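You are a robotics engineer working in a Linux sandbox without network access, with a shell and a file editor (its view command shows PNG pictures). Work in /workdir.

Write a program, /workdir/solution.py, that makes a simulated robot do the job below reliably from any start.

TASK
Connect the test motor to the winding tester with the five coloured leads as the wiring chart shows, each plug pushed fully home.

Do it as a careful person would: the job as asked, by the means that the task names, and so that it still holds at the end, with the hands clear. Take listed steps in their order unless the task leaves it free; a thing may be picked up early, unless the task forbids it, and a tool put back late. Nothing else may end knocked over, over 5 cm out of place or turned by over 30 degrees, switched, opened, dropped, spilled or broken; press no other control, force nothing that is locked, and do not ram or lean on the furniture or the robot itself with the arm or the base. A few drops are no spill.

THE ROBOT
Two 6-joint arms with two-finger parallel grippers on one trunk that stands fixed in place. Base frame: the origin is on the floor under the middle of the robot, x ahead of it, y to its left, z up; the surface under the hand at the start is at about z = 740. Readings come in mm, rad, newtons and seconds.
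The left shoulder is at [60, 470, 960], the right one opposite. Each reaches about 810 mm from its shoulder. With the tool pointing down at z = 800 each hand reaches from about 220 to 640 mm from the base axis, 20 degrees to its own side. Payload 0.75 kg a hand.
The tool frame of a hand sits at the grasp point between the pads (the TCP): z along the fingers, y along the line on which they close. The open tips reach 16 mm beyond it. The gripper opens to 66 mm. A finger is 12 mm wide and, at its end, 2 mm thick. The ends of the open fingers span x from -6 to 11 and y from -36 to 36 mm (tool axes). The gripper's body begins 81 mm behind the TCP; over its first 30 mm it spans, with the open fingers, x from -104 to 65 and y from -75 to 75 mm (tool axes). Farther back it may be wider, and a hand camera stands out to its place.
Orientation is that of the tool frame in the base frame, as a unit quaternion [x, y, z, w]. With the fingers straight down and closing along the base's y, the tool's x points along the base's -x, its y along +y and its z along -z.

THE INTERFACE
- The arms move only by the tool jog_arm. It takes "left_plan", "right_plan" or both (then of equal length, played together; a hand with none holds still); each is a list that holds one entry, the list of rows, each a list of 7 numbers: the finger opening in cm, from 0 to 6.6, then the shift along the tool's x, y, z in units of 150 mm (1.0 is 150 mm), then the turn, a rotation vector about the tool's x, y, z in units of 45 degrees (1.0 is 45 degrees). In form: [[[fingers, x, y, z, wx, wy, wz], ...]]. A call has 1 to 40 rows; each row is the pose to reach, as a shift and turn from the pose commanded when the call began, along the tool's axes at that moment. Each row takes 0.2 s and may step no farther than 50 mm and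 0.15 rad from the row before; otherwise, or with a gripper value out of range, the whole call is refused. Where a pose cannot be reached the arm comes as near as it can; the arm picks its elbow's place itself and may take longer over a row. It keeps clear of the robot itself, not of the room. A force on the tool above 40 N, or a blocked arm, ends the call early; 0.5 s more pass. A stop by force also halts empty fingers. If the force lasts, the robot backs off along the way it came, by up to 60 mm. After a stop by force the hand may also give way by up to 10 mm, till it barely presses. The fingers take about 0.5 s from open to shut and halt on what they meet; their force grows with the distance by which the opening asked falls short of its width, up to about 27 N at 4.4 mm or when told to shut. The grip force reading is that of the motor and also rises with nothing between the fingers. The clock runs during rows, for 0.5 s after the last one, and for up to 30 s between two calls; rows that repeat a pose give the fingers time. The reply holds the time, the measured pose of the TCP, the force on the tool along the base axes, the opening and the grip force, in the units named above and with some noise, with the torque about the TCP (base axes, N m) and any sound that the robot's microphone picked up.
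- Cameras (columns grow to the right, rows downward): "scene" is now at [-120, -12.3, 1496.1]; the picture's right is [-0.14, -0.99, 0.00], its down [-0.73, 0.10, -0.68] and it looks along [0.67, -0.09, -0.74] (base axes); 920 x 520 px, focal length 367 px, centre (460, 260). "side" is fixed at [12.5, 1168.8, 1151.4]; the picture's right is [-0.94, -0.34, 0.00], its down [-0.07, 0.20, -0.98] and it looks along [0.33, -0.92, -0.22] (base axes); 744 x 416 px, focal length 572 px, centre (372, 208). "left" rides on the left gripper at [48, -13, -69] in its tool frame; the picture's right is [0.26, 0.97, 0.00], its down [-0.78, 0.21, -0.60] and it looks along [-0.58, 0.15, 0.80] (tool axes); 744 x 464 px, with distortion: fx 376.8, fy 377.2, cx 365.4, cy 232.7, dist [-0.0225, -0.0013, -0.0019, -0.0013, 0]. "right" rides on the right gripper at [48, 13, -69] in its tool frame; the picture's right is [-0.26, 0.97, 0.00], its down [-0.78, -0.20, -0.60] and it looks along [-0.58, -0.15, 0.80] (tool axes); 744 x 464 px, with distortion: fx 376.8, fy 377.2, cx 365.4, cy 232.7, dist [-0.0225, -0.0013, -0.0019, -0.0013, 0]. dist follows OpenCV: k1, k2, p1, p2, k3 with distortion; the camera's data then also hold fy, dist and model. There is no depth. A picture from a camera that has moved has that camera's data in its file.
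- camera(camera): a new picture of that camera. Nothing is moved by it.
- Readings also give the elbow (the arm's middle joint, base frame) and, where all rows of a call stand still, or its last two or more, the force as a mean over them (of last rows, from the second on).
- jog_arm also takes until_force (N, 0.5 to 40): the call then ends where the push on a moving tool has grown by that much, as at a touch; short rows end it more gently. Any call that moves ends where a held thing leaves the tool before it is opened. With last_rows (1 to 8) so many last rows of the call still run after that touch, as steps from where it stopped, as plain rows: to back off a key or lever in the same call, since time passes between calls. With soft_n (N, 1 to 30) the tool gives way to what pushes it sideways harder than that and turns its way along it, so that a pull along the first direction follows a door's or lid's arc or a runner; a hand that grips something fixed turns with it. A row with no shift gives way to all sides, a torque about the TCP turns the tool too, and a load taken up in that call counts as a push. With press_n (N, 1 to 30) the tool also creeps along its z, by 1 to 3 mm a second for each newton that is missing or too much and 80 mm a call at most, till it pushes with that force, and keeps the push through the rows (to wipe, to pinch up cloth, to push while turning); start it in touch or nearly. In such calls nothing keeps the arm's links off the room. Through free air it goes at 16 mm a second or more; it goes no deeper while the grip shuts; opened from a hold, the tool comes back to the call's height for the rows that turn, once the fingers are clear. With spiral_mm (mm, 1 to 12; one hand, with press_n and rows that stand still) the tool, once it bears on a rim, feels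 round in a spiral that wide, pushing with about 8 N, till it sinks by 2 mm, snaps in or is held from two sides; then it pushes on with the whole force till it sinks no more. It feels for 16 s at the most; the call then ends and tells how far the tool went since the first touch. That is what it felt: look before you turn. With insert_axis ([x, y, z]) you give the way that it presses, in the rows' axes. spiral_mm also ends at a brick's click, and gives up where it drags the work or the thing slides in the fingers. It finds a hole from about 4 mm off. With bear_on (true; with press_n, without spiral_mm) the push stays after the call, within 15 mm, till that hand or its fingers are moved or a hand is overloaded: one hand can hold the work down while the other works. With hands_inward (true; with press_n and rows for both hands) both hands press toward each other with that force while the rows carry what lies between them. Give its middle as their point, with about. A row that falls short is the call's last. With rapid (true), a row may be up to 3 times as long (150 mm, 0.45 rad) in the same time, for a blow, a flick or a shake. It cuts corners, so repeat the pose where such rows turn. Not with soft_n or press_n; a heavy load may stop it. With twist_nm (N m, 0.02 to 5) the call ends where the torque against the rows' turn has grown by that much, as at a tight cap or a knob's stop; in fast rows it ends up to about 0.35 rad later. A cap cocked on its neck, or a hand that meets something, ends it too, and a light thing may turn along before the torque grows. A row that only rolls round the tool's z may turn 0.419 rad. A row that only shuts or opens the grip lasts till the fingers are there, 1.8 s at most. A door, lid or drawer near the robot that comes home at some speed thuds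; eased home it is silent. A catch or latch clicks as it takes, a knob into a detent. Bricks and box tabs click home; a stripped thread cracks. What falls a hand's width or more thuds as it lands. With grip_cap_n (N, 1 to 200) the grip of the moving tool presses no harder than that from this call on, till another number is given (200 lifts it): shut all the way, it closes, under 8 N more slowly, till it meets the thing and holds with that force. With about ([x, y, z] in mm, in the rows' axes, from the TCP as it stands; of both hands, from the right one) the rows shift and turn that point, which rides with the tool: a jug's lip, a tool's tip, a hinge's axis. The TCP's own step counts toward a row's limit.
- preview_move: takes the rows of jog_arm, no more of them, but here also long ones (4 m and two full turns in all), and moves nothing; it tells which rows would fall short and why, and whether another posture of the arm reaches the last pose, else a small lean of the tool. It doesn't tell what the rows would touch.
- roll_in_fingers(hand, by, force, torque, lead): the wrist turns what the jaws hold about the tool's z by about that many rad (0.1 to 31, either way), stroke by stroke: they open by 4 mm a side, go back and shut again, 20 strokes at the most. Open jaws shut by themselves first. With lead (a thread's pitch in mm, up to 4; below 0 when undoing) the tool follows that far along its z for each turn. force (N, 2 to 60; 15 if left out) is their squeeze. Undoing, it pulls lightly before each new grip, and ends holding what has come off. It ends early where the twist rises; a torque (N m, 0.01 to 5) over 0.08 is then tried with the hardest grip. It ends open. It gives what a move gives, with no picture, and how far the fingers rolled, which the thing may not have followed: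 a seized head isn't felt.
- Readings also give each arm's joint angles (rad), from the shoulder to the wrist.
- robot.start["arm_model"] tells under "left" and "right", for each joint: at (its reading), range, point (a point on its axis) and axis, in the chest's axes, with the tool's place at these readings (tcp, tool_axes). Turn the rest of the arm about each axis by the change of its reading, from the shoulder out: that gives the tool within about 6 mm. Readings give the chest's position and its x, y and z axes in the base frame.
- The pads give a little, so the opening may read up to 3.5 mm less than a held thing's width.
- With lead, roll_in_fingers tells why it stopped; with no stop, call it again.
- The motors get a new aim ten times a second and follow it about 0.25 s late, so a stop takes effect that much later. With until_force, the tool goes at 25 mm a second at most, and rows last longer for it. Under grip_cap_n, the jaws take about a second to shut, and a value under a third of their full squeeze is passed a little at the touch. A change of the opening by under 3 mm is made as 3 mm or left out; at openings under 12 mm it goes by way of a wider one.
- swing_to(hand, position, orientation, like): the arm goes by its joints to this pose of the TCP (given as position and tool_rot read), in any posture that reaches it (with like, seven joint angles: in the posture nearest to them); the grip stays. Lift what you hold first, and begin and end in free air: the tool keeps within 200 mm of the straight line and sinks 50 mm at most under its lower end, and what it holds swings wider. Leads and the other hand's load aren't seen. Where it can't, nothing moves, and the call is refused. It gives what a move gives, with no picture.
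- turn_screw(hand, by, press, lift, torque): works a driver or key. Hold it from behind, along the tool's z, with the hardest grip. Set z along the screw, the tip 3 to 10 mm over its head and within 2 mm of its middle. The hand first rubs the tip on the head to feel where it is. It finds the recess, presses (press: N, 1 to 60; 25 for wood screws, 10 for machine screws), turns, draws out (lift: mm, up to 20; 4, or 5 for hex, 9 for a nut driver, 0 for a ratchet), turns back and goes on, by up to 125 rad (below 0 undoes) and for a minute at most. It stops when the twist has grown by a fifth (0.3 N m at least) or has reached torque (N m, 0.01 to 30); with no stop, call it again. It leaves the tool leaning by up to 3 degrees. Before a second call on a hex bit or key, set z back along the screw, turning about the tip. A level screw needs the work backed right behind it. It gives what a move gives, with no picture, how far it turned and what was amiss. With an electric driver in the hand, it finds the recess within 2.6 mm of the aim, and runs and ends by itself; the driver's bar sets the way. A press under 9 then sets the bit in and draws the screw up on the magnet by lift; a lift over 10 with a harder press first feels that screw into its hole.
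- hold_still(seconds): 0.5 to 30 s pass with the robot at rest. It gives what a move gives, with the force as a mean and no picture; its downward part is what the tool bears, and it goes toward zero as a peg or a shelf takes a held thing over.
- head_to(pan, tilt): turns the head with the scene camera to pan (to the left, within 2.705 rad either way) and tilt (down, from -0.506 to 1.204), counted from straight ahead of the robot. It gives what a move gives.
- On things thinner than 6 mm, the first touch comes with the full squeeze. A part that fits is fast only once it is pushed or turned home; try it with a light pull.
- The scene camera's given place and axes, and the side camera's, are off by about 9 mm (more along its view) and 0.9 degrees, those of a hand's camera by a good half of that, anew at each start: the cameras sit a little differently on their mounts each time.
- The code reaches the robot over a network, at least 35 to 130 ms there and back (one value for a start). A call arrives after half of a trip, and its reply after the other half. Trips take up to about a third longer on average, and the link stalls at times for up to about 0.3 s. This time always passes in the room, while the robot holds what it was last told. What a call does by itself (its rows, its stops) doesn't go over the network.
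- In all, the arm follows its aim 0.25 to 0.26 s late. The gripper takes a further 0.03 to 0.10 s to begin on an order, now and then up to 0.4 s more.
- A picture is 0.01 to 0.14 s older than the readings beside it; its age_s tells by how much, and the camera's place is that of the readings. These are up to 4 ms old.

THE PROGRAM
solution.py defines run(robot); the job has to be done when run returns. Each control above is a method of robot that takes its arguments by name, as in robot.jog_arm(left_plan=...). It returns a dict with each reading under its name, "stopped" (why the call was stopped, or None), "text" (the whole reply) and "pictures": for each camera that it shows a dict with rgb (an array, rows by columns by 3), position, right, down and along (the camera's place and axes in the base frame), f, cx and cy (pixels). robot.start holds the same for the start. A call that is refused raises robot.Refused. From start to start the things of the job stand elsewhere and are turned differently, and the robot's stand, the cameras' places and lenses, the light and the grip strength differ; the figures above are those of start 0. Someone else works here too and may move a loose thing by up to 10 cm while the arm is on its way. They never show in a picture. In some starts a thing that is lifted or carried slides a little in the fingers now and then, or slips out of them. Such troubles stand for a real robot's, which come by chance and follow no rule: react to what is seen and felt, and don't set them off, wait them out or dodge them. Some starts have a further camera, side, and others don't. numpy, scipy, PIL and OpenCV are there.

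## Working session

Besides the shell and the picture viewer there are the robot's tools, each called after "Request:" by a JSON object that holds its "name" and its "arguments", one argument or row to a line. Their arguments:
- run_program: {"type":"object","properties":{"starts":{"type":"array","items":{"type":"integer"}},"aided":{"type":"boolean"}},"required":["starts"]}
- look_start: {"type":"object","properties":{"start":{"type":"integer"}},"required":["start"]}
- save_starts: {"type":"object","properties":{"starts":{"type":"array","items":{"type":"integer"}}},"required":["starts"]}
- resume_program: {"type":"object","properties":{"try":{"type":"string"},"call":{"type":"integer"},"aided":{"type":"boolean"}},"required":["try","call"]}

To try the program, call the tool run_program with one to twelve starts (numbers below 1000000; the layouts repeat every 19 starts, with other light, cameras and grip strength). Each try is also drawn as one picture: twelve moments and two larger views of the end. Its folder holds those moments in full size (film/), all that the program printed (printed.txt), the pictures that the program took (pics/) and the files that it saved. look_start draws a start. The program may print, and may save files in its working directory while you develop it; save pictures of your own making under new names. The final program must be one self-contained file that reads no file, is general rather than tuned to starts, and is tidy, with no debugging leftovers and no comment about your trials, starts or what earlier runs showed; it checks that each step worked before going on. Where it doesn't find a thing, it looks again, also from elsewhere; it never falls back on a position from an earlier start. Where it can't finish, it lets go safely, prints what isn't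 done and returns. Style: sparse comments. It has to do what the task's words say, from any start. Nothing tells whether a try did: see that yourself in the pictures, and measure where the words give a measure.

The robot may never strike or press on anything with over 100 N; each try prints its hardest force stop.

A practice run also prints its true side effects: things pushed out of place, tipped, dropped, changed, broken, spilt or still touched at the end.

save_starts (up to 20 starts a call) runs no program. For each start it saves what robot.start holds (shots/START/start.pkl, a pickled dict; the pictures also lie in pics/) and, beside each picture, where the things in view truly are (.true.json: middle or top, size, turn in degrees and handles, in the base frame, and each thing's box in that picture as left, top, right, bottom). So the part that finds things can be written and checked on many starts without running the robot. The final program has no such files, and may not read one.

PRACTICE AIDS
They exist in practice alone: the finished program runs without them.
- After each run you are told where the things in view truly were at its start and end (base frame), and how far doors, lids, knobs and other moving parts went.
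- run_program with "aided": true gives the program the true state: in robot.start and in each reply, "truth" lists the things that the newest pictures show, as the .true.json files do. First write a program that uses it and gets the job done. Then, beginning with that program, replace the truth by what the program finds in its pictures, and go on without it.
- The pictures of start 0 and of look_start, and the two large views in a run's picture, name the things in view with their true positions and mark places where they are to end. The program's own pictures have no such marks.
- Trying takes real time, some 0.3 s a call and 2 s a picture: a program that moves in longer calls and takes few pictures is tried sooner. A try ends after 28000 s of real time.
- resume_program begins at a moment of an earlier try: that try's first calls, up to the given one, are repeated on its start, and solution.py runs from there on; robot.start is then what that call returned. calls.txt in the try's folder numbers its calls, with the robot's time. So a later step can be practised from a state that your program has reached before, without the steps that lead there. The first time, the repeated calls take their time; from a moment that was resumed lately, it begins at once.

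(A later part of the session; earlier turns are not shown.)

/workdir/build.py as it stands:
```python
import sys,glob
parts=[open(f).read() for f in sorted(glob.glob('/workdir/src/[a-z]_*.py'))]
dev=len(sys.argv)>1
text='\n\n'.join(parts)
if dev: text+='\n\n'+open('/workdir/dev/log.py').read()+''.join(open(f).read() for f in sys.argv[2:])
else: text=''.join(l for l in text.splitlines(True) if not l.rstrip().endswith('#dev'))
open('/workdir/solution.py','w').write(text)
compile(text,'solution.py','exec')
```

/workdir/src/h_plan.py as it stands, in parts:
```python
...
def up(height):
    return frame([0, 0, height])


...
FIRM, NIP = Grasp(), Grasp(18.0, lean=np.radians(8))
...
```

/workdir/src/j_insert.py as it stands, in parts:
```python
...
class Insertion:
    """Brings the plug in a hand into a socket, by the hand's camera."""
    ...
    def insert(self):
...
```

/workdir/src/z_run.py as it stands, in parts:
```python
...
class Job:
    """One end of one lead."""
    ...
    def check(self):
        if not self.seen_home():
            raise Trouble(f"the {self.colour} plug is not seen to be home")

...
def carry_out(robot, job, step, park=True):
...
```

Request:
{"name": "run_program", "arguments": {
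  "starts": [79,105,130,131,132,133,134,135,136,137,138,139]
}}

```text
start 79: the program ran to its end; ended at 714 s after 662 calls; force stops 0; side effects: none; picture: runs/038_start79/film.png
truly, at the start (base frame, mm): red test lead middle [381.0, 121.0, 743.0]; red plug middle [402.0, 441.0, 747.0], turned -4.0 degrees; red plug middle [360.0, -199.0, 747.0], turned -4.0 degrees; yellow test lead middle [289.0, 95.0, 743.0]; yellow plug middle [302.0, 415.0, 747.0], turned -2.0 degrees; yellow plug middle [275.0, -225.0, 747.0], turned -2.0 degrees; blue test lead middle [411.0, 3.0, 743.0]; blue plug middle [408.0, 324.0, 747.0], turned 0.0 degrees; blue plug middle [413.0, -317.0, 747.0], turned 0.0 degrees; black test lead middle [474.0, 45.0, 743.0]; black plug middle [465.0, 365.0, 747.0], turned 2.0 degrees; black plug middle [484.0, -276.0, 747.0], turned 2.0 degrees; green test lead middle [310.0, 13.0, 743.0]; green plug middle [340.0, 332.0, 747.0], turned -5.0 degrees; green plug middle [280.0, -306.0, 747.0], turned -5.0 degrees; test motor middle [595.0, -103.0, 810.0], turned -89.0 degrees
truly, at the end (base frame, mm): red test lead middle [377.0, 113.0, 756.0]; red plug middle [530.0, 312.0, 782.0], turned -98.0 degrees; red plug middle [489.0, -66.0, 782.0], turned 91.0 degrees; yellow test lead middle [354.0, 117.0, 757.0]; yellow plug middle [525.0, 273.0, 782.0], turned -98.0 degrees; yellow plug middle [488.0, -26.0, 782.0], turned 91.0 degrees; blue test lead middle [376.0, 33.0, 754.0]; blue plug middle [520.0, 233.0, 782.0], turned -98.0 degrees; blue plug middle [491.0, -146.0, 782.0], turned 91.0 degrees; black test lead middle [368.0, 19.0, 754.0]; black plug middle [514.0, 193.0, 782.0], turned -98.0 degrees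; black plug middle [492.0, -186.0, 782.0], turned 91.0 degrees; green test lead middle [355.0, 70.0, 756.0]; green plug middle [509.0, 154.0, 782.0], turned -98.0 degrees; green plug middle [490.0, -106.0, 782.0], turned 91.0 degrees; thumb nut middle [355.0, 550.0, 747.0], turned -90.0 degrees
PE: the arm was stopped
All ten plugs are home.

start 105: the program ran to its end; ended at 867 s after 819 calls; force stops 0; side effects: none; picture: runs/038_start105/film.png
truly, at the start (base frame, mm): red test lead middle [468.0, 85.0, 743.0]; red plug middle [508.0, 401.0, 747.0], turned -10.0 degrees; red plug middle [457.0, -235.0, 747.0], turned 0.0 degrees; yellow test lead middle [292.0, -60.0, 744.0]; yellow plug middle [372.0, 246.0, 748.0], turned -25.0 degrees; yellow plug middle [283.0, -379.0, 747.0], turned 1.0 degrees; blue test lead middle [352.0, 62.0, 743.0]; blue plug middle [342.0, 382.0, 747.0], turned 2.0 degrees; blue plug middle [362.0, -258.0, 747.0], turned 2.0 degrees; black test lead middle [498.0, -41.0, 744.0]; black plug middle [467.0, 276.0, 747.0], turned 2.0 degrees; black plug middle [535.0, -360.0, 747.0], turned 6.0 degrees; green test lead middle [284.0, 66.0, 743.0]; green plug middle [263.0, 382.0, 747.0], turned 2.0 degrees; green plug middle [306.0, -251.0, 747.0], turned 5.0 degrees; winding tester middle [629.0, 126.0, 802.0], turned -96.0 degrees
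truly, at the end (base frame, mm): red test lead middle [409.0, 59.0, 756.0]; red plug middle [539.0, 217.0, 782.0], turned -97.0 degrees; red plug middle [543.0, -144.0, 782.0], turned 87.0 degrees; yellow test lead middle [393.0, 4.0, 757.0]; yellow plug middle [535.0, 177.0, 782.0], turned -96.0 degrees; yellow plug middle [545.0, -105.0, 782.0], turned 87.0 degrees; blue test lead middle [389.0, -29.0, 757.0]; blue plug middle [530.0, 137.0, 782.0], turned -97.0 degrees; blue plug middle [538.0, -224.0, 782.0], turned -94.0 degrees; black test lead middle [407.0, -52.0, 757.0]; black plug middle [526.0, 98.0, 782.0], turned -97.0 degrees; black plug middle [536.0, -264.0, 782.0], turned 89.0 degrees; green test lead middle [372.0, -40.0, 757.0]; green plug middle [521.0, 58.0, 782.0], turned -97.0 degrees; green plug middle [540.0, -184.0, 782.0], turned 87.0 degrees; thumb nut middle [355.0, 500.0, 747.0], turned -90.0 degrees
L3: something kept the fingers from the blue plug
PTC: the black plug is not held well enough
All ten plugs are home.

start 130: the program ran to its end; ended at 805 s after 716 calls; force stops 0; side effects: none; picture: runs/038_start130/film.png
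truly, at the start (base frame, mm): red test lead middle [459.0, -30.0, 743.0]; red plug middle [471.0, 291.0, 747.0], turned -1.0 degrees; red plug middle [456.0, -351.0, 747.0], turned 2.0 degrees; yellow test lead middle [279.0, -81.0, 743.0]; yellow plug middle [278.0, 240.0, 747.0], turned 0.0 degrees; yellow plug middle [279.0, -401.0, 747.0], turned 0.0 degrees; blue test lead middle [484.0, -113.0, 743.0]; blue plug middle [446.0, 206.0, 747.0], turned 6.0 degrees; blue plug middle [525.0, -430.0, 747.0], turned 7.0 degrees; black test lead middle [491.0, -123.0, 745.0]; black plug middle [490.0, 181.0, 747.0], turned 22.0 degrees; black plug middle [480.0, -431.0, 747.0], turned 13.0 degrees; green test lead middle [340.0, -105.0, 743.0]; green plug middle [321.0, 215.0, 747.0], turned 4.0 degrees; green plug middle [360.0, -425.0, 747.0], turned 4.0 degrees; winding tester middle [621.0, 10.0, 802.0], turned -84.0 degrees
truly, at the end (base frame, mm): red test lead middle [374.0, -39.0, 756.0]; red plug middle [514.0, 80.0, 782.0], turned -85.0 degrees; red plug middle [529.0, -214.0, 782.0], turned 90.0 degrees; yellow test lead middle [363.0, -98.0, 757.0]; yellow plug middle [518.0, 40.0, 782.0], turned -84.0 degrees; yellow plug middle [530.0, -174.0, 782.0], turned 90.0 degrees; blue test lead middle [386.0, -130.0, 756.0]; blue plug middle [522.0, 1.0, 782.0], turned -85.0 degrees; blue plug middle [529.0, -294.0, 782.0], turned 89.0 degrees; black test lead middle [392.0, -142.0, 755.0]; black plug middle [526.0, -39.0, 782.0], turned -85.0 degrees; black plug middle [529.0, -334.0, 782.0], turned 89.0 degrees; green test lead middle [373.0, -127.0, 758.0]; green plug middle [530.0, -79.0, 782.0], turned -85.0 degrees; green plug middle [529.0, -254.0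, 782.0], turned 90.0 degrees; thumb nut middle [355.0, 400.0, 747.0], turned -90.0 degrees
L3: the arm was stopped
All ten plugs are home.

start 131: the program ran to its end; ended at 797 s after 716 calls; force stops 0; side effects: none; picture: runs/038_start131/film.png
truly, at the start (base frame, mm): red test lead middle [327.0, 69.0, 743.0]; red plug middle [294.0, 386.0, 747.0], turned 6.0 degrees; red plug middle [366.0, -247.0, 747.0], turned 8.0 degrees; yellow test lead middle [268.0, -22.0, 743.0]; yellow plug middle [277.0, 299.0, 747.0], turned -2.0 degrees; yellow plug middle [260.0, -342.0, 747.0], turned -2.0 degrees; blue test lead middle [432.0, 51.0, 743.0]; blue plug middle [447.0, 369.0, 747.0], turned -16.0 degrees; blue plug middle [439.0, -270.0, 747.0], turned -1.0 degrees; black test lead middle [478.0, -67.0, 743.0]; black plug middle [458.0, 241.0, 747.0], turned 19.0 degrees; black plug middle [460.0, -381.0, 747.0], turned 1.0 degrees; green test lead middle [323.0, 15.0, 744.0]; green plug middle [353.0, 332.0, 747.0], turned 1.0 degrees; green plug middle [310.0, -304.0, 747.0], turned -5.0 degrees; winding tester middle [610.0, 159.0, 802.0], turned -84.0 degrees
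truly, at the end (base frame, mm): red test lead middle [354.0, 33.0, 756.0]; red plug middle [502.0, 228.0, 782.0], turned -84.0 degrees; red plug middle [494.0, -134.0, 782.0], turned 91.0 degrees; yellow test lead middle [344.0, 18.0, 762.0]; yellow plug middle [506.0, 188.0, 782.0], turned 103.0 degrees; yellow plug middle [494.0, -94.0, 782.0], turned 91.0 degrees; blue test lead middle [365.0, -21.0, 759.0]; blue plug middle [511.0, 149.0, 782.0], turned -84.0 degrees; blue plug middle [496.0, -214.0, 782.0], turned -90.0 degrees; black test lead middle [369.0, -85.0, 757.0]; black plug middle [515.0, 109.0, 782.0], turned -84.0 degrees; black plug middle [496.0, -254.0, 782.0], turned 91.0 degrees; green test lead middle [354.0, -16.0, 759.0]; green plug middle [519.0, 69.0, 782.0], turned -84.0 degrees; green plug middle [495.0, -173.0, 782.0], turned 90.0 degrees; thumb nut middle [355.0, 500.0, 747.0], turned -90.0 degrees
W: the arm was stopped
All ten plugs are home.

start 132: the program ran to its end; ended at 946 s after 883 calls; force stops 0; side effects: none; picture: runs/038_start132/film.png
truly, at the start (base frame, mm): red test lead middle [377.0, -20.0, 743.0]; red plug middle [370.0, 300.0, 747.0], turned 1.0 degrees; red plug middle [385.0, -341.0, 747.0], turned 2.0 degrees; yellow test lead middle [274.0, 90.0, 743.0]; yellow plug middle [291.0, 410.0, 747.0], turned -3.0 degrees; yellow plug middle [256.0, -230.0, 747.0], turned -3.0 degrees; blue test lead middle [480.0, 112.0, 743.0]; blue plug middle [521.0, 430.0, 747.0], turned -7.0 degrees; blue plug middle [408.0, -199.0, 747.0], turned -24.0 degrees; black test lead middle [446.0, 0.0, 743.0]; black plug middle [455.0, 320.0, 747.0], turned -2.0 degrees; black plug middle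 [437.0, -320.0, 747.0], turned -4.0 degrees; green test lead middle [347.0, 164.0, 743.0]; green plug middle [367.0, 484.0, 747.0], turned -4.0 degrees; green plug middle [327.0, -156.0, 747.0], turned -4.0 degrees; winding tester middle [603.0, 175.0, 802.0], turned -95.0 degrees
truly, at the end (base frame, mm): red test lead middle [374.0, 79.0, 758.0]; red plug middle [511.0, 264.0, 782.0], turned 85.0 degrees; red plug middle [505.0, -55.0, 782.0], turned 84.0 degrees; yellow test lead middle [347.0, 100.0, 757.0]; yellow plug middle [508.0, 224.0, 782.0], turned -95.0 degrees; yellow plug middle [509.0, -15.0, 782.0], turned 84.0 degrees; blue test lead middle [364.0, 20.0, 758.0]; blue plug middle [504.0, 184.0, 782.0], turned -95.0 degrees; blue plug middle [497.0, -135.0, 782.0], turned -3.0 degrees; black test lead middle [369.0, 11.0, 757.0]; black plug middle [501.0, 145.0, 782.0], turned -95.0 degrees; black plug middle [492.0, -174.0, 782.0], turned 84.0 degrees; green test lead middle [348.0, 62.0, 760.0]; green plug middle [497.0, 105.0, 782.0], turned -95.0 degrees; green plug middle [501.0, -95.0, 782.0], turned 85.0 degrees; thumb nut middle [355.0, 550.0, 747.0], turned -90.0 degrees
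V: the yellow plug is not held well enough
W: the blue plug is not held well enough
W: the blue plug is not held well enough
All ten plugs are home.

start 133: the program ran to its end; ended at 720 s after 644 calls; force stops 0; side effects: none; picture: runs/038_start133/film.png
truly, at the start (base frame, mm): red test lead middle [371.0, -21.0, 743.0]; red plug middle [370.0, 300.0, 747.0], turned 0.0 degrees; red plug middle [373.0, -341.0, 747.0], turned 0.0 degrees; yellow test lead middle [284.0, -42.0, 743.0]; yellow plug middle [303.0, 278.0, 747.0], turned -4.0 degrees; yellow plug middle [264.0, -362.0, 747.0], turned -4.0 degrees; blue test lead middle [429.0, -3.0, 743.0]; blue plug middle [443.0, 317.0, 747.0], turned -2.0 degrees; blue plug middle [416.0, -323.0, 747.0], turned -2.0 degrees; black test lead middle [489.0, -63.0, 743.0]; black plug middle [477.0, 257.0, 747.0], turned 2.0 degrees; black plug middle [500.0, -384.0, 747.0], turned 2.0 degrees; green test lead middle [329.0, 46.0, 743.0]; green plug middle [329.0, 367.0, 747.0], turned 0.0 degrees; green plug middle [328.0, -274.0, 747.0], turned 0.0 degrees; winding tester middle [626.0, 151.0, 802.0], turned -84.0 degrees
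truly, at the end (base frame, mm): red test lead middle [390.0, 13.0, 755.0]; red plug middle [519.0, 220.0, 782.0], turned -84.0 degrees; red plug middle [536.0, -138.0, 782.0], turned 85.0 degrees; yellow test lead middle [374.0, 16.0, 759.0]; yellow plug middle [523.0, 180.0, 782.0], turned -84.0 degrees; yellow plug middle [539.0, -98.0, 782.0], turned 85.0 degrees; blue test lead middle [381.0, -27.0, 755.0]; blue plug middle [527.0, 140.0, 782.0], turned -84.0 degrees; blue plug middle [529.0, -218.0, 782.0], turned 85.0 degrees; black test lead middle [388.0, -51.0, 757.0]; black plug middle [532.0, 100.0, 782.0], turned -84.0 degrees; black plug middle [525.0, -258.0, 782.0], turned 85.0 degrees; green test lead middle [383.0, -14.0, 758.0]; green plug middle [536.0, 61.0, 782.0], turned -84.0 degrees; green plug middle [532.0, -178.0, 782.0], turned 85.0 degrees; thumb nut middle [355.0, 500.0, 747.0], turned -90.0 degrees
PTC: the arm was stopped
All ten plugs are home.

start 134: the program ran to its end; ended at 730 s after 686 calls; force stops 0; side effects: none; picture: runs/038_start134/film.png
truly, at the start (base frame, mm): red test lead middle [336.0, 92.0, 743.0]; red plug middle [322.0, 407.0, 747.0], turned -6.0 degrees; red plug middle [366.0, -224.0, 747.0], turned 4.0 degrees; yellow test lead middle [266.0, -58.0, 743.0]; yellow plug middle [267.0, 263.0, 747.0], turned 0.0 degrees; yellow plug middle [265.0, -378.0, 747.0], turned 0.0 degrees; blue test lead middle [425.0, 2.0, 743.0]; blue plug middle [404.0, 322.0, 747.0], turned 4.0 degrees; blue plug middle [445.0, -318.0, 747.0], turned 4.0 degrees; black test lead middle [471.0, -17.0, 743.0]; black plug middle [458.0, 303.0, 747.0], turned 2.0 degrees; black plug middle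 [484.0, -338.0, 747.0], turned 2.0 degrees; green test lead middle [318.0, 12.0, 744.0]; green plug middle [352.0, 326.0, 747.0], turned -9.0 degrees; green plug middle [321.0, -305.0, 747.0], turned -2.0 degrees; winding tester middle [600.0, 147.0, 802.0], turned -85.0 degrees
truly, at the end (base frame, mm): red test lead middle [359.0, 71.0, 758.0]; red plug middle [494.0, 219.0, 782.0], turned -85.0 degrees; red plug middle [536.0, -92.0, 782.0], turned 76.0 degrees; yellow test lead middle [366.0, 30.0, 755.0]; yellow plug middle [498.0, 179.0, 782.0], turned -85.0 degrees; yellow plug middle [545.0, -53.0, 782.0], turned 76.0 degrees; blue test lead middle [364.0, -28.0, 758.0]; blue plug middle [501.0, 139.0, 782.0], turned -85.0 degrees; blue plug middle [517.0, -170.0, 782.0], turned 173.0 degrees; black test lead middle [356.0, -18.0, 758.0]; black plug middle [504.0, 99.0, 782.0], turned -85.0 degrees; black plug middle [507.0, -209.0, 782.0], turned 77.0 degrees; green test lead middle [358.0, -2.0, 758.0]; green plug middle [507.0, 59.0, 782.0], turned -86.0 degrees; green plug middle [526.0, -131.0, 782.0], turned 76.0 degrees; thumb nut middle [355.0, 500.0, 747.0], turned -90.0 degrees
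All ten plugs are home.

start 135: the program ran to its end; ended at 748 s after 672 calls; force stops 0; side effects: none; picture: runs/038_start135/film.png
truly, at the start (base frame, mm): red test lead middle [362.0, 147.0, 743.0]; red plug middle [343.0, 467.0, 747.0], turned 3.0 degrees; red plug middle [382.0, -173.0, 747.0], turned 3.0 degrees; yellow test lead middle [257.0, -1.0, 743.0]; yellow plug middle [257.0, 320.0, 747.0], turned 0.0 degrees; yellow plug middle [257.0, -321.0, 747.0], turned 0.0 degrees; blue test lead middle [437.0, 100.0, 743.0]; blue plug middle [429.0, 420.0, 747.0], turned 1.0 degrees; blue plug middle [445.0, -220.0, 747.0], turned 1.0 degrees; black test lead middle [483.0, 5.0, 743.0]; black plug middle [500.0, 325.0, 747.0], turned -3.0 degrees; black plug middle [466.0, -315.0, 747.0], turned -3.0 degrees; green test lead middle [317.0, 110.0, 743.0]; green plug middle [306.0, 430.0, 747.0], turned 2.0 degrees; green plug middle [329.0, -210.0, 747.0], turned 2.0 degrees; test motor middle [629.0, -144.0, 810.0], turned -97.0 degrees
truly, at the end (base frame, mm): red test lead middle [380.0, 82.0, 756.0]; red plug middle [531.0, 255.0, 782.0], turned -85.0 degrees; red plug middle [530.0, -92.0, 782.0], turned 83.0 degrees; yellow test lead middle [374.0, 80.0, 756.0]; yellow plug middle [534.0, 215.0, 782.0], turned -85.0 degrees; yellow plug middle [535.0, -52.0, 782.0], turned 83.0 degrees; blue test lead middle [391.0, 30.0, 759.0]; blue plug middle [538.0, 176.0, 782.0], turned -85.0 degrees; blue plug middle [520.0, -171.0, 782.0], turned -97.0 degrees; black test lead middle [392.0, -27.0, 755.0]; black plug middle [541.0, 136.0, 782.0], turned -85.0 degrees; black plug middle [515.0, -211.0, 782.0], turned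 83.0 degrees; green test lead middle [381.0, 29.0, 758.0]; green plug middle [545.0, 96.0, 782.0], turned -85.0 degrees; green plug middle [525.0, -131.0, 782.0], turned 83.0 degrees; thumb nut middle [355.0, 550.0, 747.0], turned -90.0 degrees
All ten plugs are home.

start 136: the program ran to its end; ended at 788 s after 741 calls; force stops 0; side effects: none; picture: runs/038_start136/film.png
truly, at the start (base frame, mm): red test lead middle [381.0, 121.0, 743.0]; red plug middle [402.0, 441.0, 747.0], turned -4.0 degrees; red plug middle [360.0, -199.0, 747.0], turned -4.0 degrees; yellow test lead middle [288.0, 95.0, 743.0]; yellow plug middle [301.0, 415.0, 747.0], turned -2.0 degrees; yellow plug middle [275.0, -225.0, 747.0], turned -2.0 degrees; blue test lead middle [411.0, 3.0, 743.0]; blue plug middle [408.0, 324.0, 747.0], turned 0.0 degrees; blue plug middle [413.0, -317.0, 747.0], turned 0.0 degrees; black test lead middle [474.0, 45.0, 743.0]; black plug middle [465.0, 365.0, 747.0], turned 2.0 degrees; black plug middle [484.0, -276.0, 747.0], turned 2.0 degrees; green test lead middle [310.0, 13.0, 743.0]; green plug middle [340.0, 332.0, 747.0], turned -5.0 degrees; green plug middle [280.0, -306.0, 747.0], turned -5.0 degrees; test motor middle [595.0, -103.0, 810.0], turned -89.0 degrees
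truly, at the end (base frame, mm): red test lead middle [378.0, 112.0, 755.0]; red plug middle [530.0, 313.0, 782.0], turned -98.0 degrees; red plug middle [489.0, -65.0, 782.0], turned 91.0 degrees; yellow test lead middle [354.0, 116.0, 758.0]; yellow plug middle [525.0, 273.0, 782.0], turned -98.0 degrees; yellow plug middle [488.0, -26.0, 782.0], turned 91.0 degrees; blue test lead middle [376.0, 31.0, 754.0]; blue plug middle [520.0, 233.0, 782.0], turned -98.0 degrees; blue plug middle [491.0, -145.0, 782.0], turned 91.0 degrees; black test lead middle [370.0, 17.0, 755.0]; black plug middle [514.0, 194.0, 782.0], turned -98.0 degrees; black plug middle [492.0, -185.0, 782.0], turned 91.0 degrees; green test lead middle [350.0, 66.0, 756.0]; green plug middle [509.0, 154.0, 782.0], turned -98.0 degrees; green plug middle [490.0, -105.0, 782.0], turned 91.0 degrees; thumb nut middle [355.0, 550.0, 747.0], turned -90.0 degrees
PE: the arm was stopped
E: the arm was stopped
All ten plugs are home.

start 137: the program ran to its end; ended at 754 s after 698 calls; force stops 0; side effects: none; picture: runs/038_start137/film.png
truly, at the start (base frame, mm): red test lead middle [382.0, 65.0, 743.0]; red plug middle [357.0, 384.0, 747.0], turned 5.0 degrees; red plug middle [409.0, -255.0, 747.0], turned 5.0 degrees; yellow test lead middle [281.0, -55.0, 743.0]; yellow plug middle [282.0, 266.0, 747.0], turned 0.0 degrees; yellow plug middle [279.0, -375.0, 747.0], turned 0.0 degrees; blue test lead middle [419.0, -41.0, 743.0]; blue plug middle [408.0, 279.0, 747.0], turned 2.0 degrees; blue plug middle [429.0, -362.0, 747.0], turned 2.0 degrees; black test lead middle [482.0, -10.0, 743.0]; black plug middle [460.0, 310.0, 747.0], turned 4.0 degrees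; black plug middle [503.0, -329.0, 747.0], turned 4.0 degrees; green test lead middle [360.0, -44.0, 743.0]; green plug middle [345.0, 276.0, 747.0], turned 3.0 degrees; green plug middle [376.0, -364.0, 747.0], turned 3.0 degrees; test motor middle [599.0, -153.0, 810.0], turned -85.0 degrees
truly, at the end (base frame, mm): red test lead middle [373.0, 55.0, 757.0]; red plug middle [536.0, 235.0, 782.0], turned -91.0 degrees; red plug middle [491.0, -122.0, 782.0], turned 95.0 degrees; yellow test lead middle [365.0, 21.0, 757.0]; yellow plug middle [535.0, 196.0, 782.0], turned -91.0 degrees; yellow plug middle [488.0, -82.0, 782.0], turned 95.0 degrees; blue test lead middle [373.0, -22.0, 755.0]; blue plug middle [534.0, 156.0, 782.0], turned -91.0 degrees; blue plug middle [499.0, -201.0, 782.0], turned 95.0 degrees; black test lead middle [374.0, -51.0, 756.0]; black plug middle [534.0, 116.0, 782.0], turned -91.0 degrees; black plug middle [502.0, -241.0, 782.0], turned 95.0 degrees; green test lead middle [367.0, -35.0, 756.0]; green plug middle [533.0, 75.0, 782.0], turned -91.0 degrees; green plug middle [495.0, -162.0, 782.0], turned 95.0 degrees; thumb nut middle [355.0, 500.0, 747.0], turned -90.0 degrees
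PTC: the black plug is not held well enough
All ten plugs are home.

start 138: the program ran to its end; ended at 715 s after 656 calls; force stops 0; side effects: none; picture: runs/038_start138/film.png
truly, at the start (base frame, mm): red test lead middle [387.0, 9.0, 743.0]; red plug middle [384.0, 330.0, 747.0], turned 1.0 degrees; red plug middle [390.0, -311.0, 747.0], turned 1.0 degrees; yellow test lead middle [299.0, 4.0, 743.0]; yellow plug middle [301.0, 324.0, 747.0], turned 0.0 degrees; yellow plug middle [296.0, -317.0, 747.0], turned 0.0 degrees; blue test lead middle [443.0, 14.0, 743.0]; blue plug middle [436.0, 335.0, 747.0], turned 1.0 degrees; blue plug middle [450.0, -306.0, 747.0], turned 1.0 degrees; black test lead middle [503.0, -39.0, 743.0]; black plug middle [490.0, 282.0, 747.0], turned 2.0 degrees; black plug middle [515.0, -359.0, 747.0], turned 2.0 degrees; green test lead middle [337.0, -33.0, 743.0]; green plug middle [341.0, 288.0, 747.0], turned -1.0 degrees; green plug middle [334.0, -353.0, 747.0], turned -1.0 degrees; winding tester middle [630.0, 145.0, 802.0], turned -79.0 degrees
truly, at the end (base frame, mm): red test lead middle [368.0, 4.0, 758.0]; red plug middle [517.0, 205.0, 782.0], turned 116.0 degrees; red plug middle [507.0, -134.0, 782.0], turned 106.0 degrees; yellow test lead middle [360.0, -10.0, 759.0]; yellow plug middle [525.0, 165.0, 782.0], turned -79.0 degrees; yellow plug middle [496.0, -95.0, 782.0], turned 106.0 degrees; blue test lead middle [391.0, -55.0, 758.0]; blue plug middle [532.0, 126.0, 782.0], turned -79.0 degrees; blue plug middle [528.0, -211.0, 782.0], turned -76.0 degrees; black test lead middle [394.0, -87.0, 759.0]; black plug middle [540.0, 87.0, 782.0], turned -79.0 degrees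; black plug middle [539.0, -249.0, 782.0], turned 106.0 degrees; green test lead middle [380.0, -40.0, 759.0]; green plug middle [547.0, 48.0, 782.0], turned -79.0 degrees; green plug middle [517.0, -172.0, 782.0], turned 106.0 degrees; thumb nut middle [355.0, 500.0, 747.0], turned -90.0 degrees
All ten plugs are home.

start 139: the program ran to its end; ended at 753 s after 660 calls; force stops 0; side effects: none; picture: runs/038_start139/film.png
truly, at the start (base frame, mm): red test lead middle [393.0, 68.0, 743.0]; red plug middle [411.0, 388.0, 747.0], turned -5.0 degrees; red plug middle [379.0, -252.0, 747.0], turned -3.0 degrees; yellow test lead middle [287.0, -50.0, 743.0]; yellow plug middle [225.0, 260.0, 747.0], turned 24.0 degrees; yellow plug middle [292.0, -370.0, 747.0], turned -3.0 degrees; blue test lead middle [419.0, -40.0, 743.0]; blue plug middle [481.0, 272.0, 748.0], turned -21.0 degrees; blue plug middle [416.0, -360.0, 747.0], turned 1.0 degrees; black test lead middle [478.0, -39.0, 743.0]; black plug middle [458.0, 281.0, 747.0], turned 4.0 degrees; black plug middle [497.0, -359.0, 747.0], turned 3.0 degrees; green test lead middle [320.0, 41.0, 743.0]; green plug middle [306.0, 359.0, 747.0], turned 2.0 degrees; green plug middle [332.0, -277.0, 747.0], turned 3.0 degrees; test motor middle [642.0, -159.0, 810.0], turned -84.0 degrees
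truly, at the end (base frame, mm): red test lead middle [388.0, 44.0, 756.0]; red plug middle [531.0, 219.0, 782.0], turned -95.0 degrees; red plug middle [534.0, -130.0, 782.0], turned 96.0 degrees; yellow test lead middle [373.0, 33.0, 756.0]; yellow plug middle [528.0, 179.0, 782.0], turned -95.0 degrees; yellow plug middle [530.0, -90.0, 782.0], turned 96.0 degrees; blue test lead middle [390.0, -49.0, 755.0]; blue plug middle [524.0, 139.0, 782.0], turned -95.0 degrees; blue plug middle [542.0, -210.0, 782.0], turned 96.0 degrees; black test lead middle [392.0, -68.0, 755.0]; black plug middle [520.0, 99.0, 782.0], turned -95.0 degrees; black plug middle [546.0, -250.0, 782.0], turned 96.0 degrees; green test lead middle [367.0, -43.0, 757.0]; green plug middle [517.0, 59.0, 782.0], turned -95.0 degrees; green plug middle [537.0, -170.0, 782.0], turned 96.0 degrees; thumb nut middle [355.0, 500.0, 747.0], turned -90.0 degrees
All ten plugs are home.
```

```bash
cd /workdir; cp solution.py dev/sol_038.py; rm -rf dev/src_038; cp -r src dev/src_038; for r in 79 130 131 133 136; do grep -B4 -A1 "arm was stopped" runs/038_start$r/notes.txt | cut -c1-150; echo; done; awk '$1>=50 && $1<=64' runs/037_start79/notes.txt | cut -c1-130; awk '$1>=158 && $1<=169' runs/037_start105/notes.txt | cut -c1-130; sed -n 58,64p runs/037_start79/calls.txt | cut -c1-100; cat dev/p_tow.py
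```

```text
170 r down [-0.6  0.6  1.4] F [-3. -1.  6.]
171 r down [-0.7  0.6  1.4] F [-2.  2. 10.]
175 r feel green 0.94/103 [ 1.4  0.  -2.2] [-2.  1.  0.] gap 14.6
177    !! thud stopped in row 5 (right hand): the held thing left the tool; the commanded pose is now the measured one
177 r trouble the arm was stopped
181 r job green PE set()

490 l down [0.9 1.4 1.7] F [ 1. -0.  0.]
491 l down [1.2 0.5 0.6] F [-2.  3.  1.]
494 l feel blue 0.87/91 [0.1 0.2 2.4] [  3. -23.   2.] gap 14.4
496    !! None stopped in row 1 (left hand): the held thing left the tool; the commanded pose is now the measured one
496 l trouble the arm was stopped
500 l job blue L3 set()

484 r down [-0.1  1.4  1.5] F [2. 1. 8.]
487 r feel blue 0.69/72 [ 0.4  0.3 -0. ] [-4. -2.  1.] gap 14.6
490 r hoist 0
491    !! None stopped in row 1 (right hand): the held thing left the tool; the commanded pose is now the measured one
491 r trouble the arm was stopped
495 r job blue W set()

119 r sight black score 0.88 plug [ 478. -370.  747.] -59 0.45/60
119 r crept [13.1  0.1 -6.3] yaw -0.29
120 r down [-12.2   2.3   7.2] F [-10.   2.  17.]
121    !! None stopped in row 2 (right hand): the held thing left the tool; the commanded pose is now the measured one
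121 r trouble the arm was stopped
125 r job black PTC set()

176 r down [-1.2  1.   2.1] F [-1. -2.  1.]
177 r down [-1.7  1.3  1.7] F [-0.  2.  8.]
180 r feel green 0.80/78 [ 1.2 -0.3 -0.4] [-6. -0. -1.] gap 14.6
182    !! None stopped in row 5 (right hand): the held thing left the tool; the commanded pose is now the measured one
182 r trouble the arm was stopped
186 r job green PE set()
--
257 l down [-0.8 -0.9  1.2] F [ 0. -2.  9.]
261 l feel green 0.87/97 [ 1.4 -0.2 -0.3] [ 1.  2. -1.] gap 14.6
264 l hoist 0
265    !! thud stopped in row 1 (left hand): the held thing left the tool; the commanded pose is now the measured one
265 l trouble the arm was stopped
269 l job green E set()

52 l sight black score 0.87 plug [468. 366. 745.] 60 0.75/103
52 l crept [ 0.8  1.3 -5.9] yaw 0.20
53 l down [-0.5 -1.3  1.7] F [-1. -2.  4.]
54 l down [-0.5 -1.3  1.6] F [-5.  0.  8.]
57 l feel black 0.66/74 [ 3.6 -0.2 -0.6] [ 5.  3. -1.] gap 14.6
60 l hoist 0
62 l view 0.81/220 panel [521. 229. 772.] -6
62 l feel black 0.38/31 [ 7.4 -0.4  0.4] [30.  1. -2.] gap 12.6
64 l feel black 0.36/30 [ 7.5 -0.7  0.2] [27.  1. -2.] gap 12.6
64 l aim 1.00/67 [-22.5 -12.5  39.9] T
158 r down [1.  0.8 1.5] F [-2. -4.  5.]
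159 r down [0.9 0.8 1.5] F [-2. -4.  7.]
162 r feel green 0.91/98 [ 0.4  0.3 -0.3] [2. 2. 1.] gap 14.7
165 r hoist 0
167 r view 0.75/228 panel [ 544. -176.  776.] -6
167 r feel green 0.48/46 [ 3.1  1.2 -2.8] [24.  8.  5.] gap 12.8
169 r feel green 0.38/35 [ 0.4  1.  -3.3] [24.  7.  5.] gap 12.8
169 r aim 0.85/164 [-22.9   5.1  46.3] PE
58 71.9 s camera
59 73.3 s jog_arm
60 73.4 s camera
61 76.1 s jog_arm
62 76.2 s camera
63 78.0 s jog_arm
64 78.1 s camera
def probe(robot,hands,N):
    h=hands[0 if N['job']['side']=='left' else 1]
    job=Job(h,N['job']['colour'],N['job']['name'])
    mate=Job(hands[h is hands[0]],job.colour,CHART[job.colour][h is hands[0]])
    h.park(afresh=True)
    work(robot,hands,[job,mate])
```

```bash
cd /workdir; cat > dev/p_tip.py <<'E'
def probe(robot,hands,N):
    h=hands[0 if N['job']['side']=='left' else 1]
    job=Job(h,N['job']['colour'],N['job']['name'])
    h.held=N['hoist']['held']
    h.taken_from=up(N['down']['miss'][2])@h.lying[job.colour],FIRM
    def step():
        job.insertion=Insertion(h,job.colour,job.name); job.insertion.insert(); job.check()
    carry_out(robot,job,step)
    for _ in range(3):
        if not job.done: carry_out(robot,job,job.attempt)
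    print(job.done)
E
python dev/res.py 037_start79 62 dev/p_tip.py
```

```text
state of call 62
```

Request:
{"name": "resume_program", "arguments": {
  "try": "037_start79",
  "call": 62
}}

```text
start 79: the program ran to its end; ended at 176 s after 91 calls; force stops 0; side effects: none; picture: runs/039_start79/film.png
truly, at the start (base frame, mm): red test lead middle [381.0, 121.0, 743.0]; red plug middle [402.0, 441.0, 747.0], turned -4.0 degrees; red plug middle [360.0, -199.0, 747.0], turned -4.0 degrees; yellow test lead middle [289.0, 95.0, 743.0]; yellow plug middle [302.0, 415.0, 747.0], turned -2.0 degrees; yellow plug middle [275.0, -225.0, 747.0], turned -2.0 degrees; blue test lead middle [411.0, 3.0, 743.0]; blue plug middle [408.0, 324.0, 747.0], turned 0.0 degrees; blue plug middle [413.0, -317.0, 747.0], turned 0.0 degrees; black test lead middle [474.0, 45.0, 743.0]; black plug middle [465.0, 365.0, 747.0], turned 2.0 degrees; black plug middle [484.0, -276.0, 747.0], turned 2.0 degrees; green test lead middle [310.0, 13.0, 743.0]; green plug middle [340.0, 332.0, 747.0], turned -5.0 degrees; green plug middle [280.0, -306.0, 747.0], turned -5.0 degrees; test motor middle [595.0, -103.0, 810.0], turned -89.0 degrees
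truly, at the end (base frame, mm): red test lead middle [381.0, 121.0, 743.0]; red plug middle [402.0, 441.0, 747.0], turned -4.0 degrees; red plug middle [360.0, -199.0, 747.0], turned -4.0 degrees; yellow test lead middle [289.0, 95.0, 743.0]; yellow plug middle [302.0, 415.0, 747.0], turned -2.0 degrees; yellow plug middle [275.0, -225.0, 747.0], turned -2.0 degrees; blue test lead middle [408.0, 3.0, 743.0]; blue plug middle [407.0, 323.0, 747.0], turned -7.0 degrees; blue plug middle [413.0, -317.0, 747.0], turned 0.0 degrees; black test lead middle [427.0, 43.0, 753.0]; black plug middle [514.0, 194.0, 782.0], turned -98.0 degrees; black plug middle [466.0, -243.0, 747.0], turned -4.0 degrees; green test lead middle [310.0, 13.0, 743.0]; green plug middle [340.0, 332.0, 747.0], turned -5.0 degrees; green plug middle [280.0, -306.0, 747.0], turned -5.0 degrees; thumb nut middle [355.0, 550.0, 747.0], turned -90.0 degrees
T: the black plug is not held well enough
T: the black plug is not held well enough
True
```

```bash
cd /workdir; grep -v -E " down | press " runs/039_start79/notes.txt | cut -c1-120 | head -50; python dev/res.py 037_start105 167 dev/p_tip.py
```

```text
1 l job black T set()
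3 l view 0.81/221 panel [520. 230. 770.] -6
3 l feel black 0.53/44 [-1.7 -0.2  9.1] [ 27. -45.  11.] gap 12.6
3 l trouble the black plug is not held well enough
14 l job black T set()
16 l sight black score 0.92 plug [467. 363. 758.] 60 0.68/99
16 l ground [22. 22.] False False
19 l sight black score 0.91 plug [474. 366. 745.] 54 0.90/130
21 l sight black score 0.92 plug [474. 373. 746.] 55 0.78/113
28 l feel black 0.80/91 [ 1.3 -0.3  1. ] [ -1. -10.  -1.] gap 14.6
31 l hoist 0
33 l view 0.86/223 panel [520. 230. 770.] -6
33 l feel black 0.89/102 [ 1.4 -0.1  2.8] [ -1. -12.  -0.] gap 14.6
33 l trouble the black plug is not held well enough
44 l job black T set()
46 l sight black score 0.87 plug [476. 375. 749.] 55 0.66/96
46 l ground [22. 22.] False False
49 l sight black score 0.89 plug [481. 366. 742.] 46 0.90/130
51 l sight black score 0.88 plug [480. 373. 743.] 47 0.77/111
58 l feel black 0.70/78 [ 0.8 -0.3  0.3] [-2. -1. -1.] gap 14.6
61 l hoist 0
63 l view 0.81/235 panel [523. 228. 776.] -5
63 l feel black 0.82/93 [ 0.8 -0.2  0.2] [-2. -1. -1.] gap 14.6
65 l feel black 0.82/94 [ 0.8 -0.2  0.2] [-2. -1. -0.] gap 14.6
65 l aim 1.00/92 [-22.6 -11.9  41. ] T
67 l feel black 0.83/94 [ 0.8 -0.1  0.3] [-2. -1. -0.] gap 14.6
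67 l aim 1.00/53 [-10.7  -3.6  -0.4] T
67 l bias [0. 0. 0.]
69 l feel black 0.81/91 [ 0.8 -0.1  0.3] [-2. -1. -0.] gap 14.6
69 l aim 1.00/81 [-7.1  1.2 -1.6] T
71 l feel black 0.81/92 [ 0.8 -0.1  0.5] [-2. -2. -0.] gap 14.6
71 l aim 1.00/99 [-2.9 -0.1  0.8] T
73 l feel black 0.82/93 [ 0.8 -0.1  0.4] [-2. -1. -0.] gap 14.6
73 l aim 1.00/99 [-2.3  0.2 -1.3] T
75 l feel black 0.81/92 [ 0.8 -0.1  0.5] [-2. -2. -0.] gap 14.6
75 l aim 1.00/120 [-0.1  2.1 -0.4] T
77 l feel black 0.83/94 [ 0.8 -0.1  0.6] [-2. -2. -0.] gap 14.6
77 l aim 1.00/119 [ 0.   1.9 -0.4] T
79 l feel black 0.84/94 [ 0.7 -0.1  0.4] [-2. -2. -0.] gap 14.6
79 l aim 0.99/140 [ 5.  -0.   0.1] T
81 l feel black 0.81/92 [ 0.7 -0.1  0.6] [-2. -2. -0.] gap 14.6
81 l aim 0.94/174 [11.7 -0.   0.4] T
83 l feel black 0.79/89 [0.8 0.  0.6] [-2. -2.  0.] gap 14.6
83 l aim 0.93/170 [13.6  0.  -0.5] T
84    !! snap None
85 l feel black 0.69/77 [ 2.4 -0.   0.8] [-3. -2.  0.] gap 14.6
85 l aim 0.91/157 [19.3 -0.1 -0.2] T
90 l view 0.85/269 panel [520. 229. 770.] -6
90 l check black 0.77/111 out -0.61 tint 0.99
state of call 167
```

Request:
{"name": "resume_program", "arguments": {
  "try": "037_start105",
  "call": 167
}}

```text
start 105: the program ran to its end; ended at 266 s after 74 calls; force stops 0; side effects: none; picture: runs/040_start105/film.png
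truly, at the start (base frame, mm): red test lead middle [468.0, 85.0, 743.0]; red plug middle [508.0, 401.0, 747.0], turned -10.0 degrees; red plug middle [457.0, -235.0, 747.0], turned 0.0 degrees; yellow test lead middle [292.0, -60.0, 744.0]; yellow plug middle [372.0, 246.0, 748.0], turned -25.0 degrees; yellow plug middle [283.0, -379.0, 747.0], turned 1.0 degrees; blue test lead middle [352.0, 62.0, 743.0]; blue plug middle [342.0, 382.0, 747.0], turned 2.0 degrees; blue plug middle [362.0, -258.0, 747.0], turned 2.0 degrees; black test lead middle [498.0, -41.0, 744.0]; black plug middle [467.0, 276.0, 747.0], turned 2.0 degrees; black plug middle [535.0, -360.0, 747.0], turned 6.0 degrees; green test lead middle [284.0, 66.0, 743.0]; green plug middle [263.0, 382.0, 747.0], turned 2.0 degrees; green plug middle [306.0, -251.0, 747.0], turned 5.0 degrees; winding tester middle [629.0, 126.0, 802.0], turned -96.0 degrees
truly, at the end (base frame, mm): red test lead middle [456.0, 87.0, 748.0]; red plug middle [506.0, 396.0, 747.0], turned -10.0 degrees; red plug middle [543.0, -144.0, 782.0], turned 86.0 degrees; yellow test lead middle [294.0, -61.0, 743.0]; yellow plug middle [371.0, 247.0, 747.0], turned -22.0 degrees; yellow plug middle [283.0, -378.0, 747.0], turned 1.0 degrees; blue test lead middle [352.0, 62.0, 743.0]; blue plug middle [342.0, 382.0, 747.0], turned 2.0 degrees; blue plug middle [362.0, -258.0, 747.0], turned 2.0 degrees; black test lead middle [499.0, -44.0, 743.0]; black plug middle [466.0, 270.0, 747.0], turned 4.0 degrees; black plug middle [535.0, -360.0, 747.0], turned 6.0 degrees; green test lead middle [377.0, -24.0, 758.0]; green plug middle [521.0, 58.0, 782.0], turned -97.0 degrees; green plug middle [541.0, -184.0, 782.0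], turned 87.0 degrees; thumb nut middle [355.0, 500.0, 747.0], turned -90.0 degrees
PE: the green plug is not held well enough
True
```

```bash
cd /workdir; python build.py; wc solution.py; awk 'length>140' solution.py; grep -n -E "note\(|#dev|print\(|open\(|#" solution.py | cut -c1-170; python -m pyflakes solution.py 2>&1 | head; sed -n 1,40p solution.py
```

```text
 1562  9580 76900 solution.py
147:# Per joint: lag from friction and from weight (rad), and stiffness (N mm/rad).
359:# One finger in tool axes, y counted from half the opening: the edges of its end, and hulls of its blade and shoulder.
412:# A plug's frame lies in the front face of its six-sided body, x along the pin.
416:# Each colour against the bench's green: log red/green and log blue/green.
465:    nearest = 258 if colour == "black" else 195  # the gap in front of the bench looks black, too
559:# A panel's frame lies in its middle socket, x into the box and z up. Sockets are named from left to right.
1380:# The wiring chart: each lead's socket on the tester and on the motor.
1460:                print(trouble)
1488:            print(f"{job.name}: {trouble}")
1500:        print(f"{job.name}: {trouble}")
1559:        print(f"Giving up: {trouble}")
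1562:    print("Not done: " + ", ".join(missing) if missing else "All ten plugs are home.")
python3.13: No module named pyflakes
"""Wires the test motor to the winding tester: the left hand serves the tester, the right hand the motor."""
from collections import Counter
from itertools import combinations, islice, permutations

import cv2
import numpy as np
from scipy.spatial.transform import Rotation


def unit(v):
    v = np.asarray(v, float)
    return v / np.maximum(np.linalg.norm(v, axis=-1, keepdims=True), 1e-9)


def frame(position=(0, 0, 0), axes=None):
    T = np.eye(4)
    T[:3, 3] = position
    if axes is not None:
        T[:3, :3] = axes
    return T


def turn(vector):
    return frame(axes=Rotation.from_rotvec(vector).as_matrix())


def yawed(position, yaw):
    return frame(position) @ turn([0, 0, yaw])


def twist(x):
    """Pose from a shift (mm) and a rotation vector (rad)."""
    return frame(x[:3]) @ turn(x[3:6])


def untwist(T):
    return np.r_[T[:3, 3], Rotation.from_matrix(T[:3, :3]).as_rotvec()]


def inv(T):
```

```bash
cd /workdir; cp solution.py dev/final_041.py; md5sum solution.py
```

```text
89c91d9c9b77862e69738dfcea410265  solution.py
```

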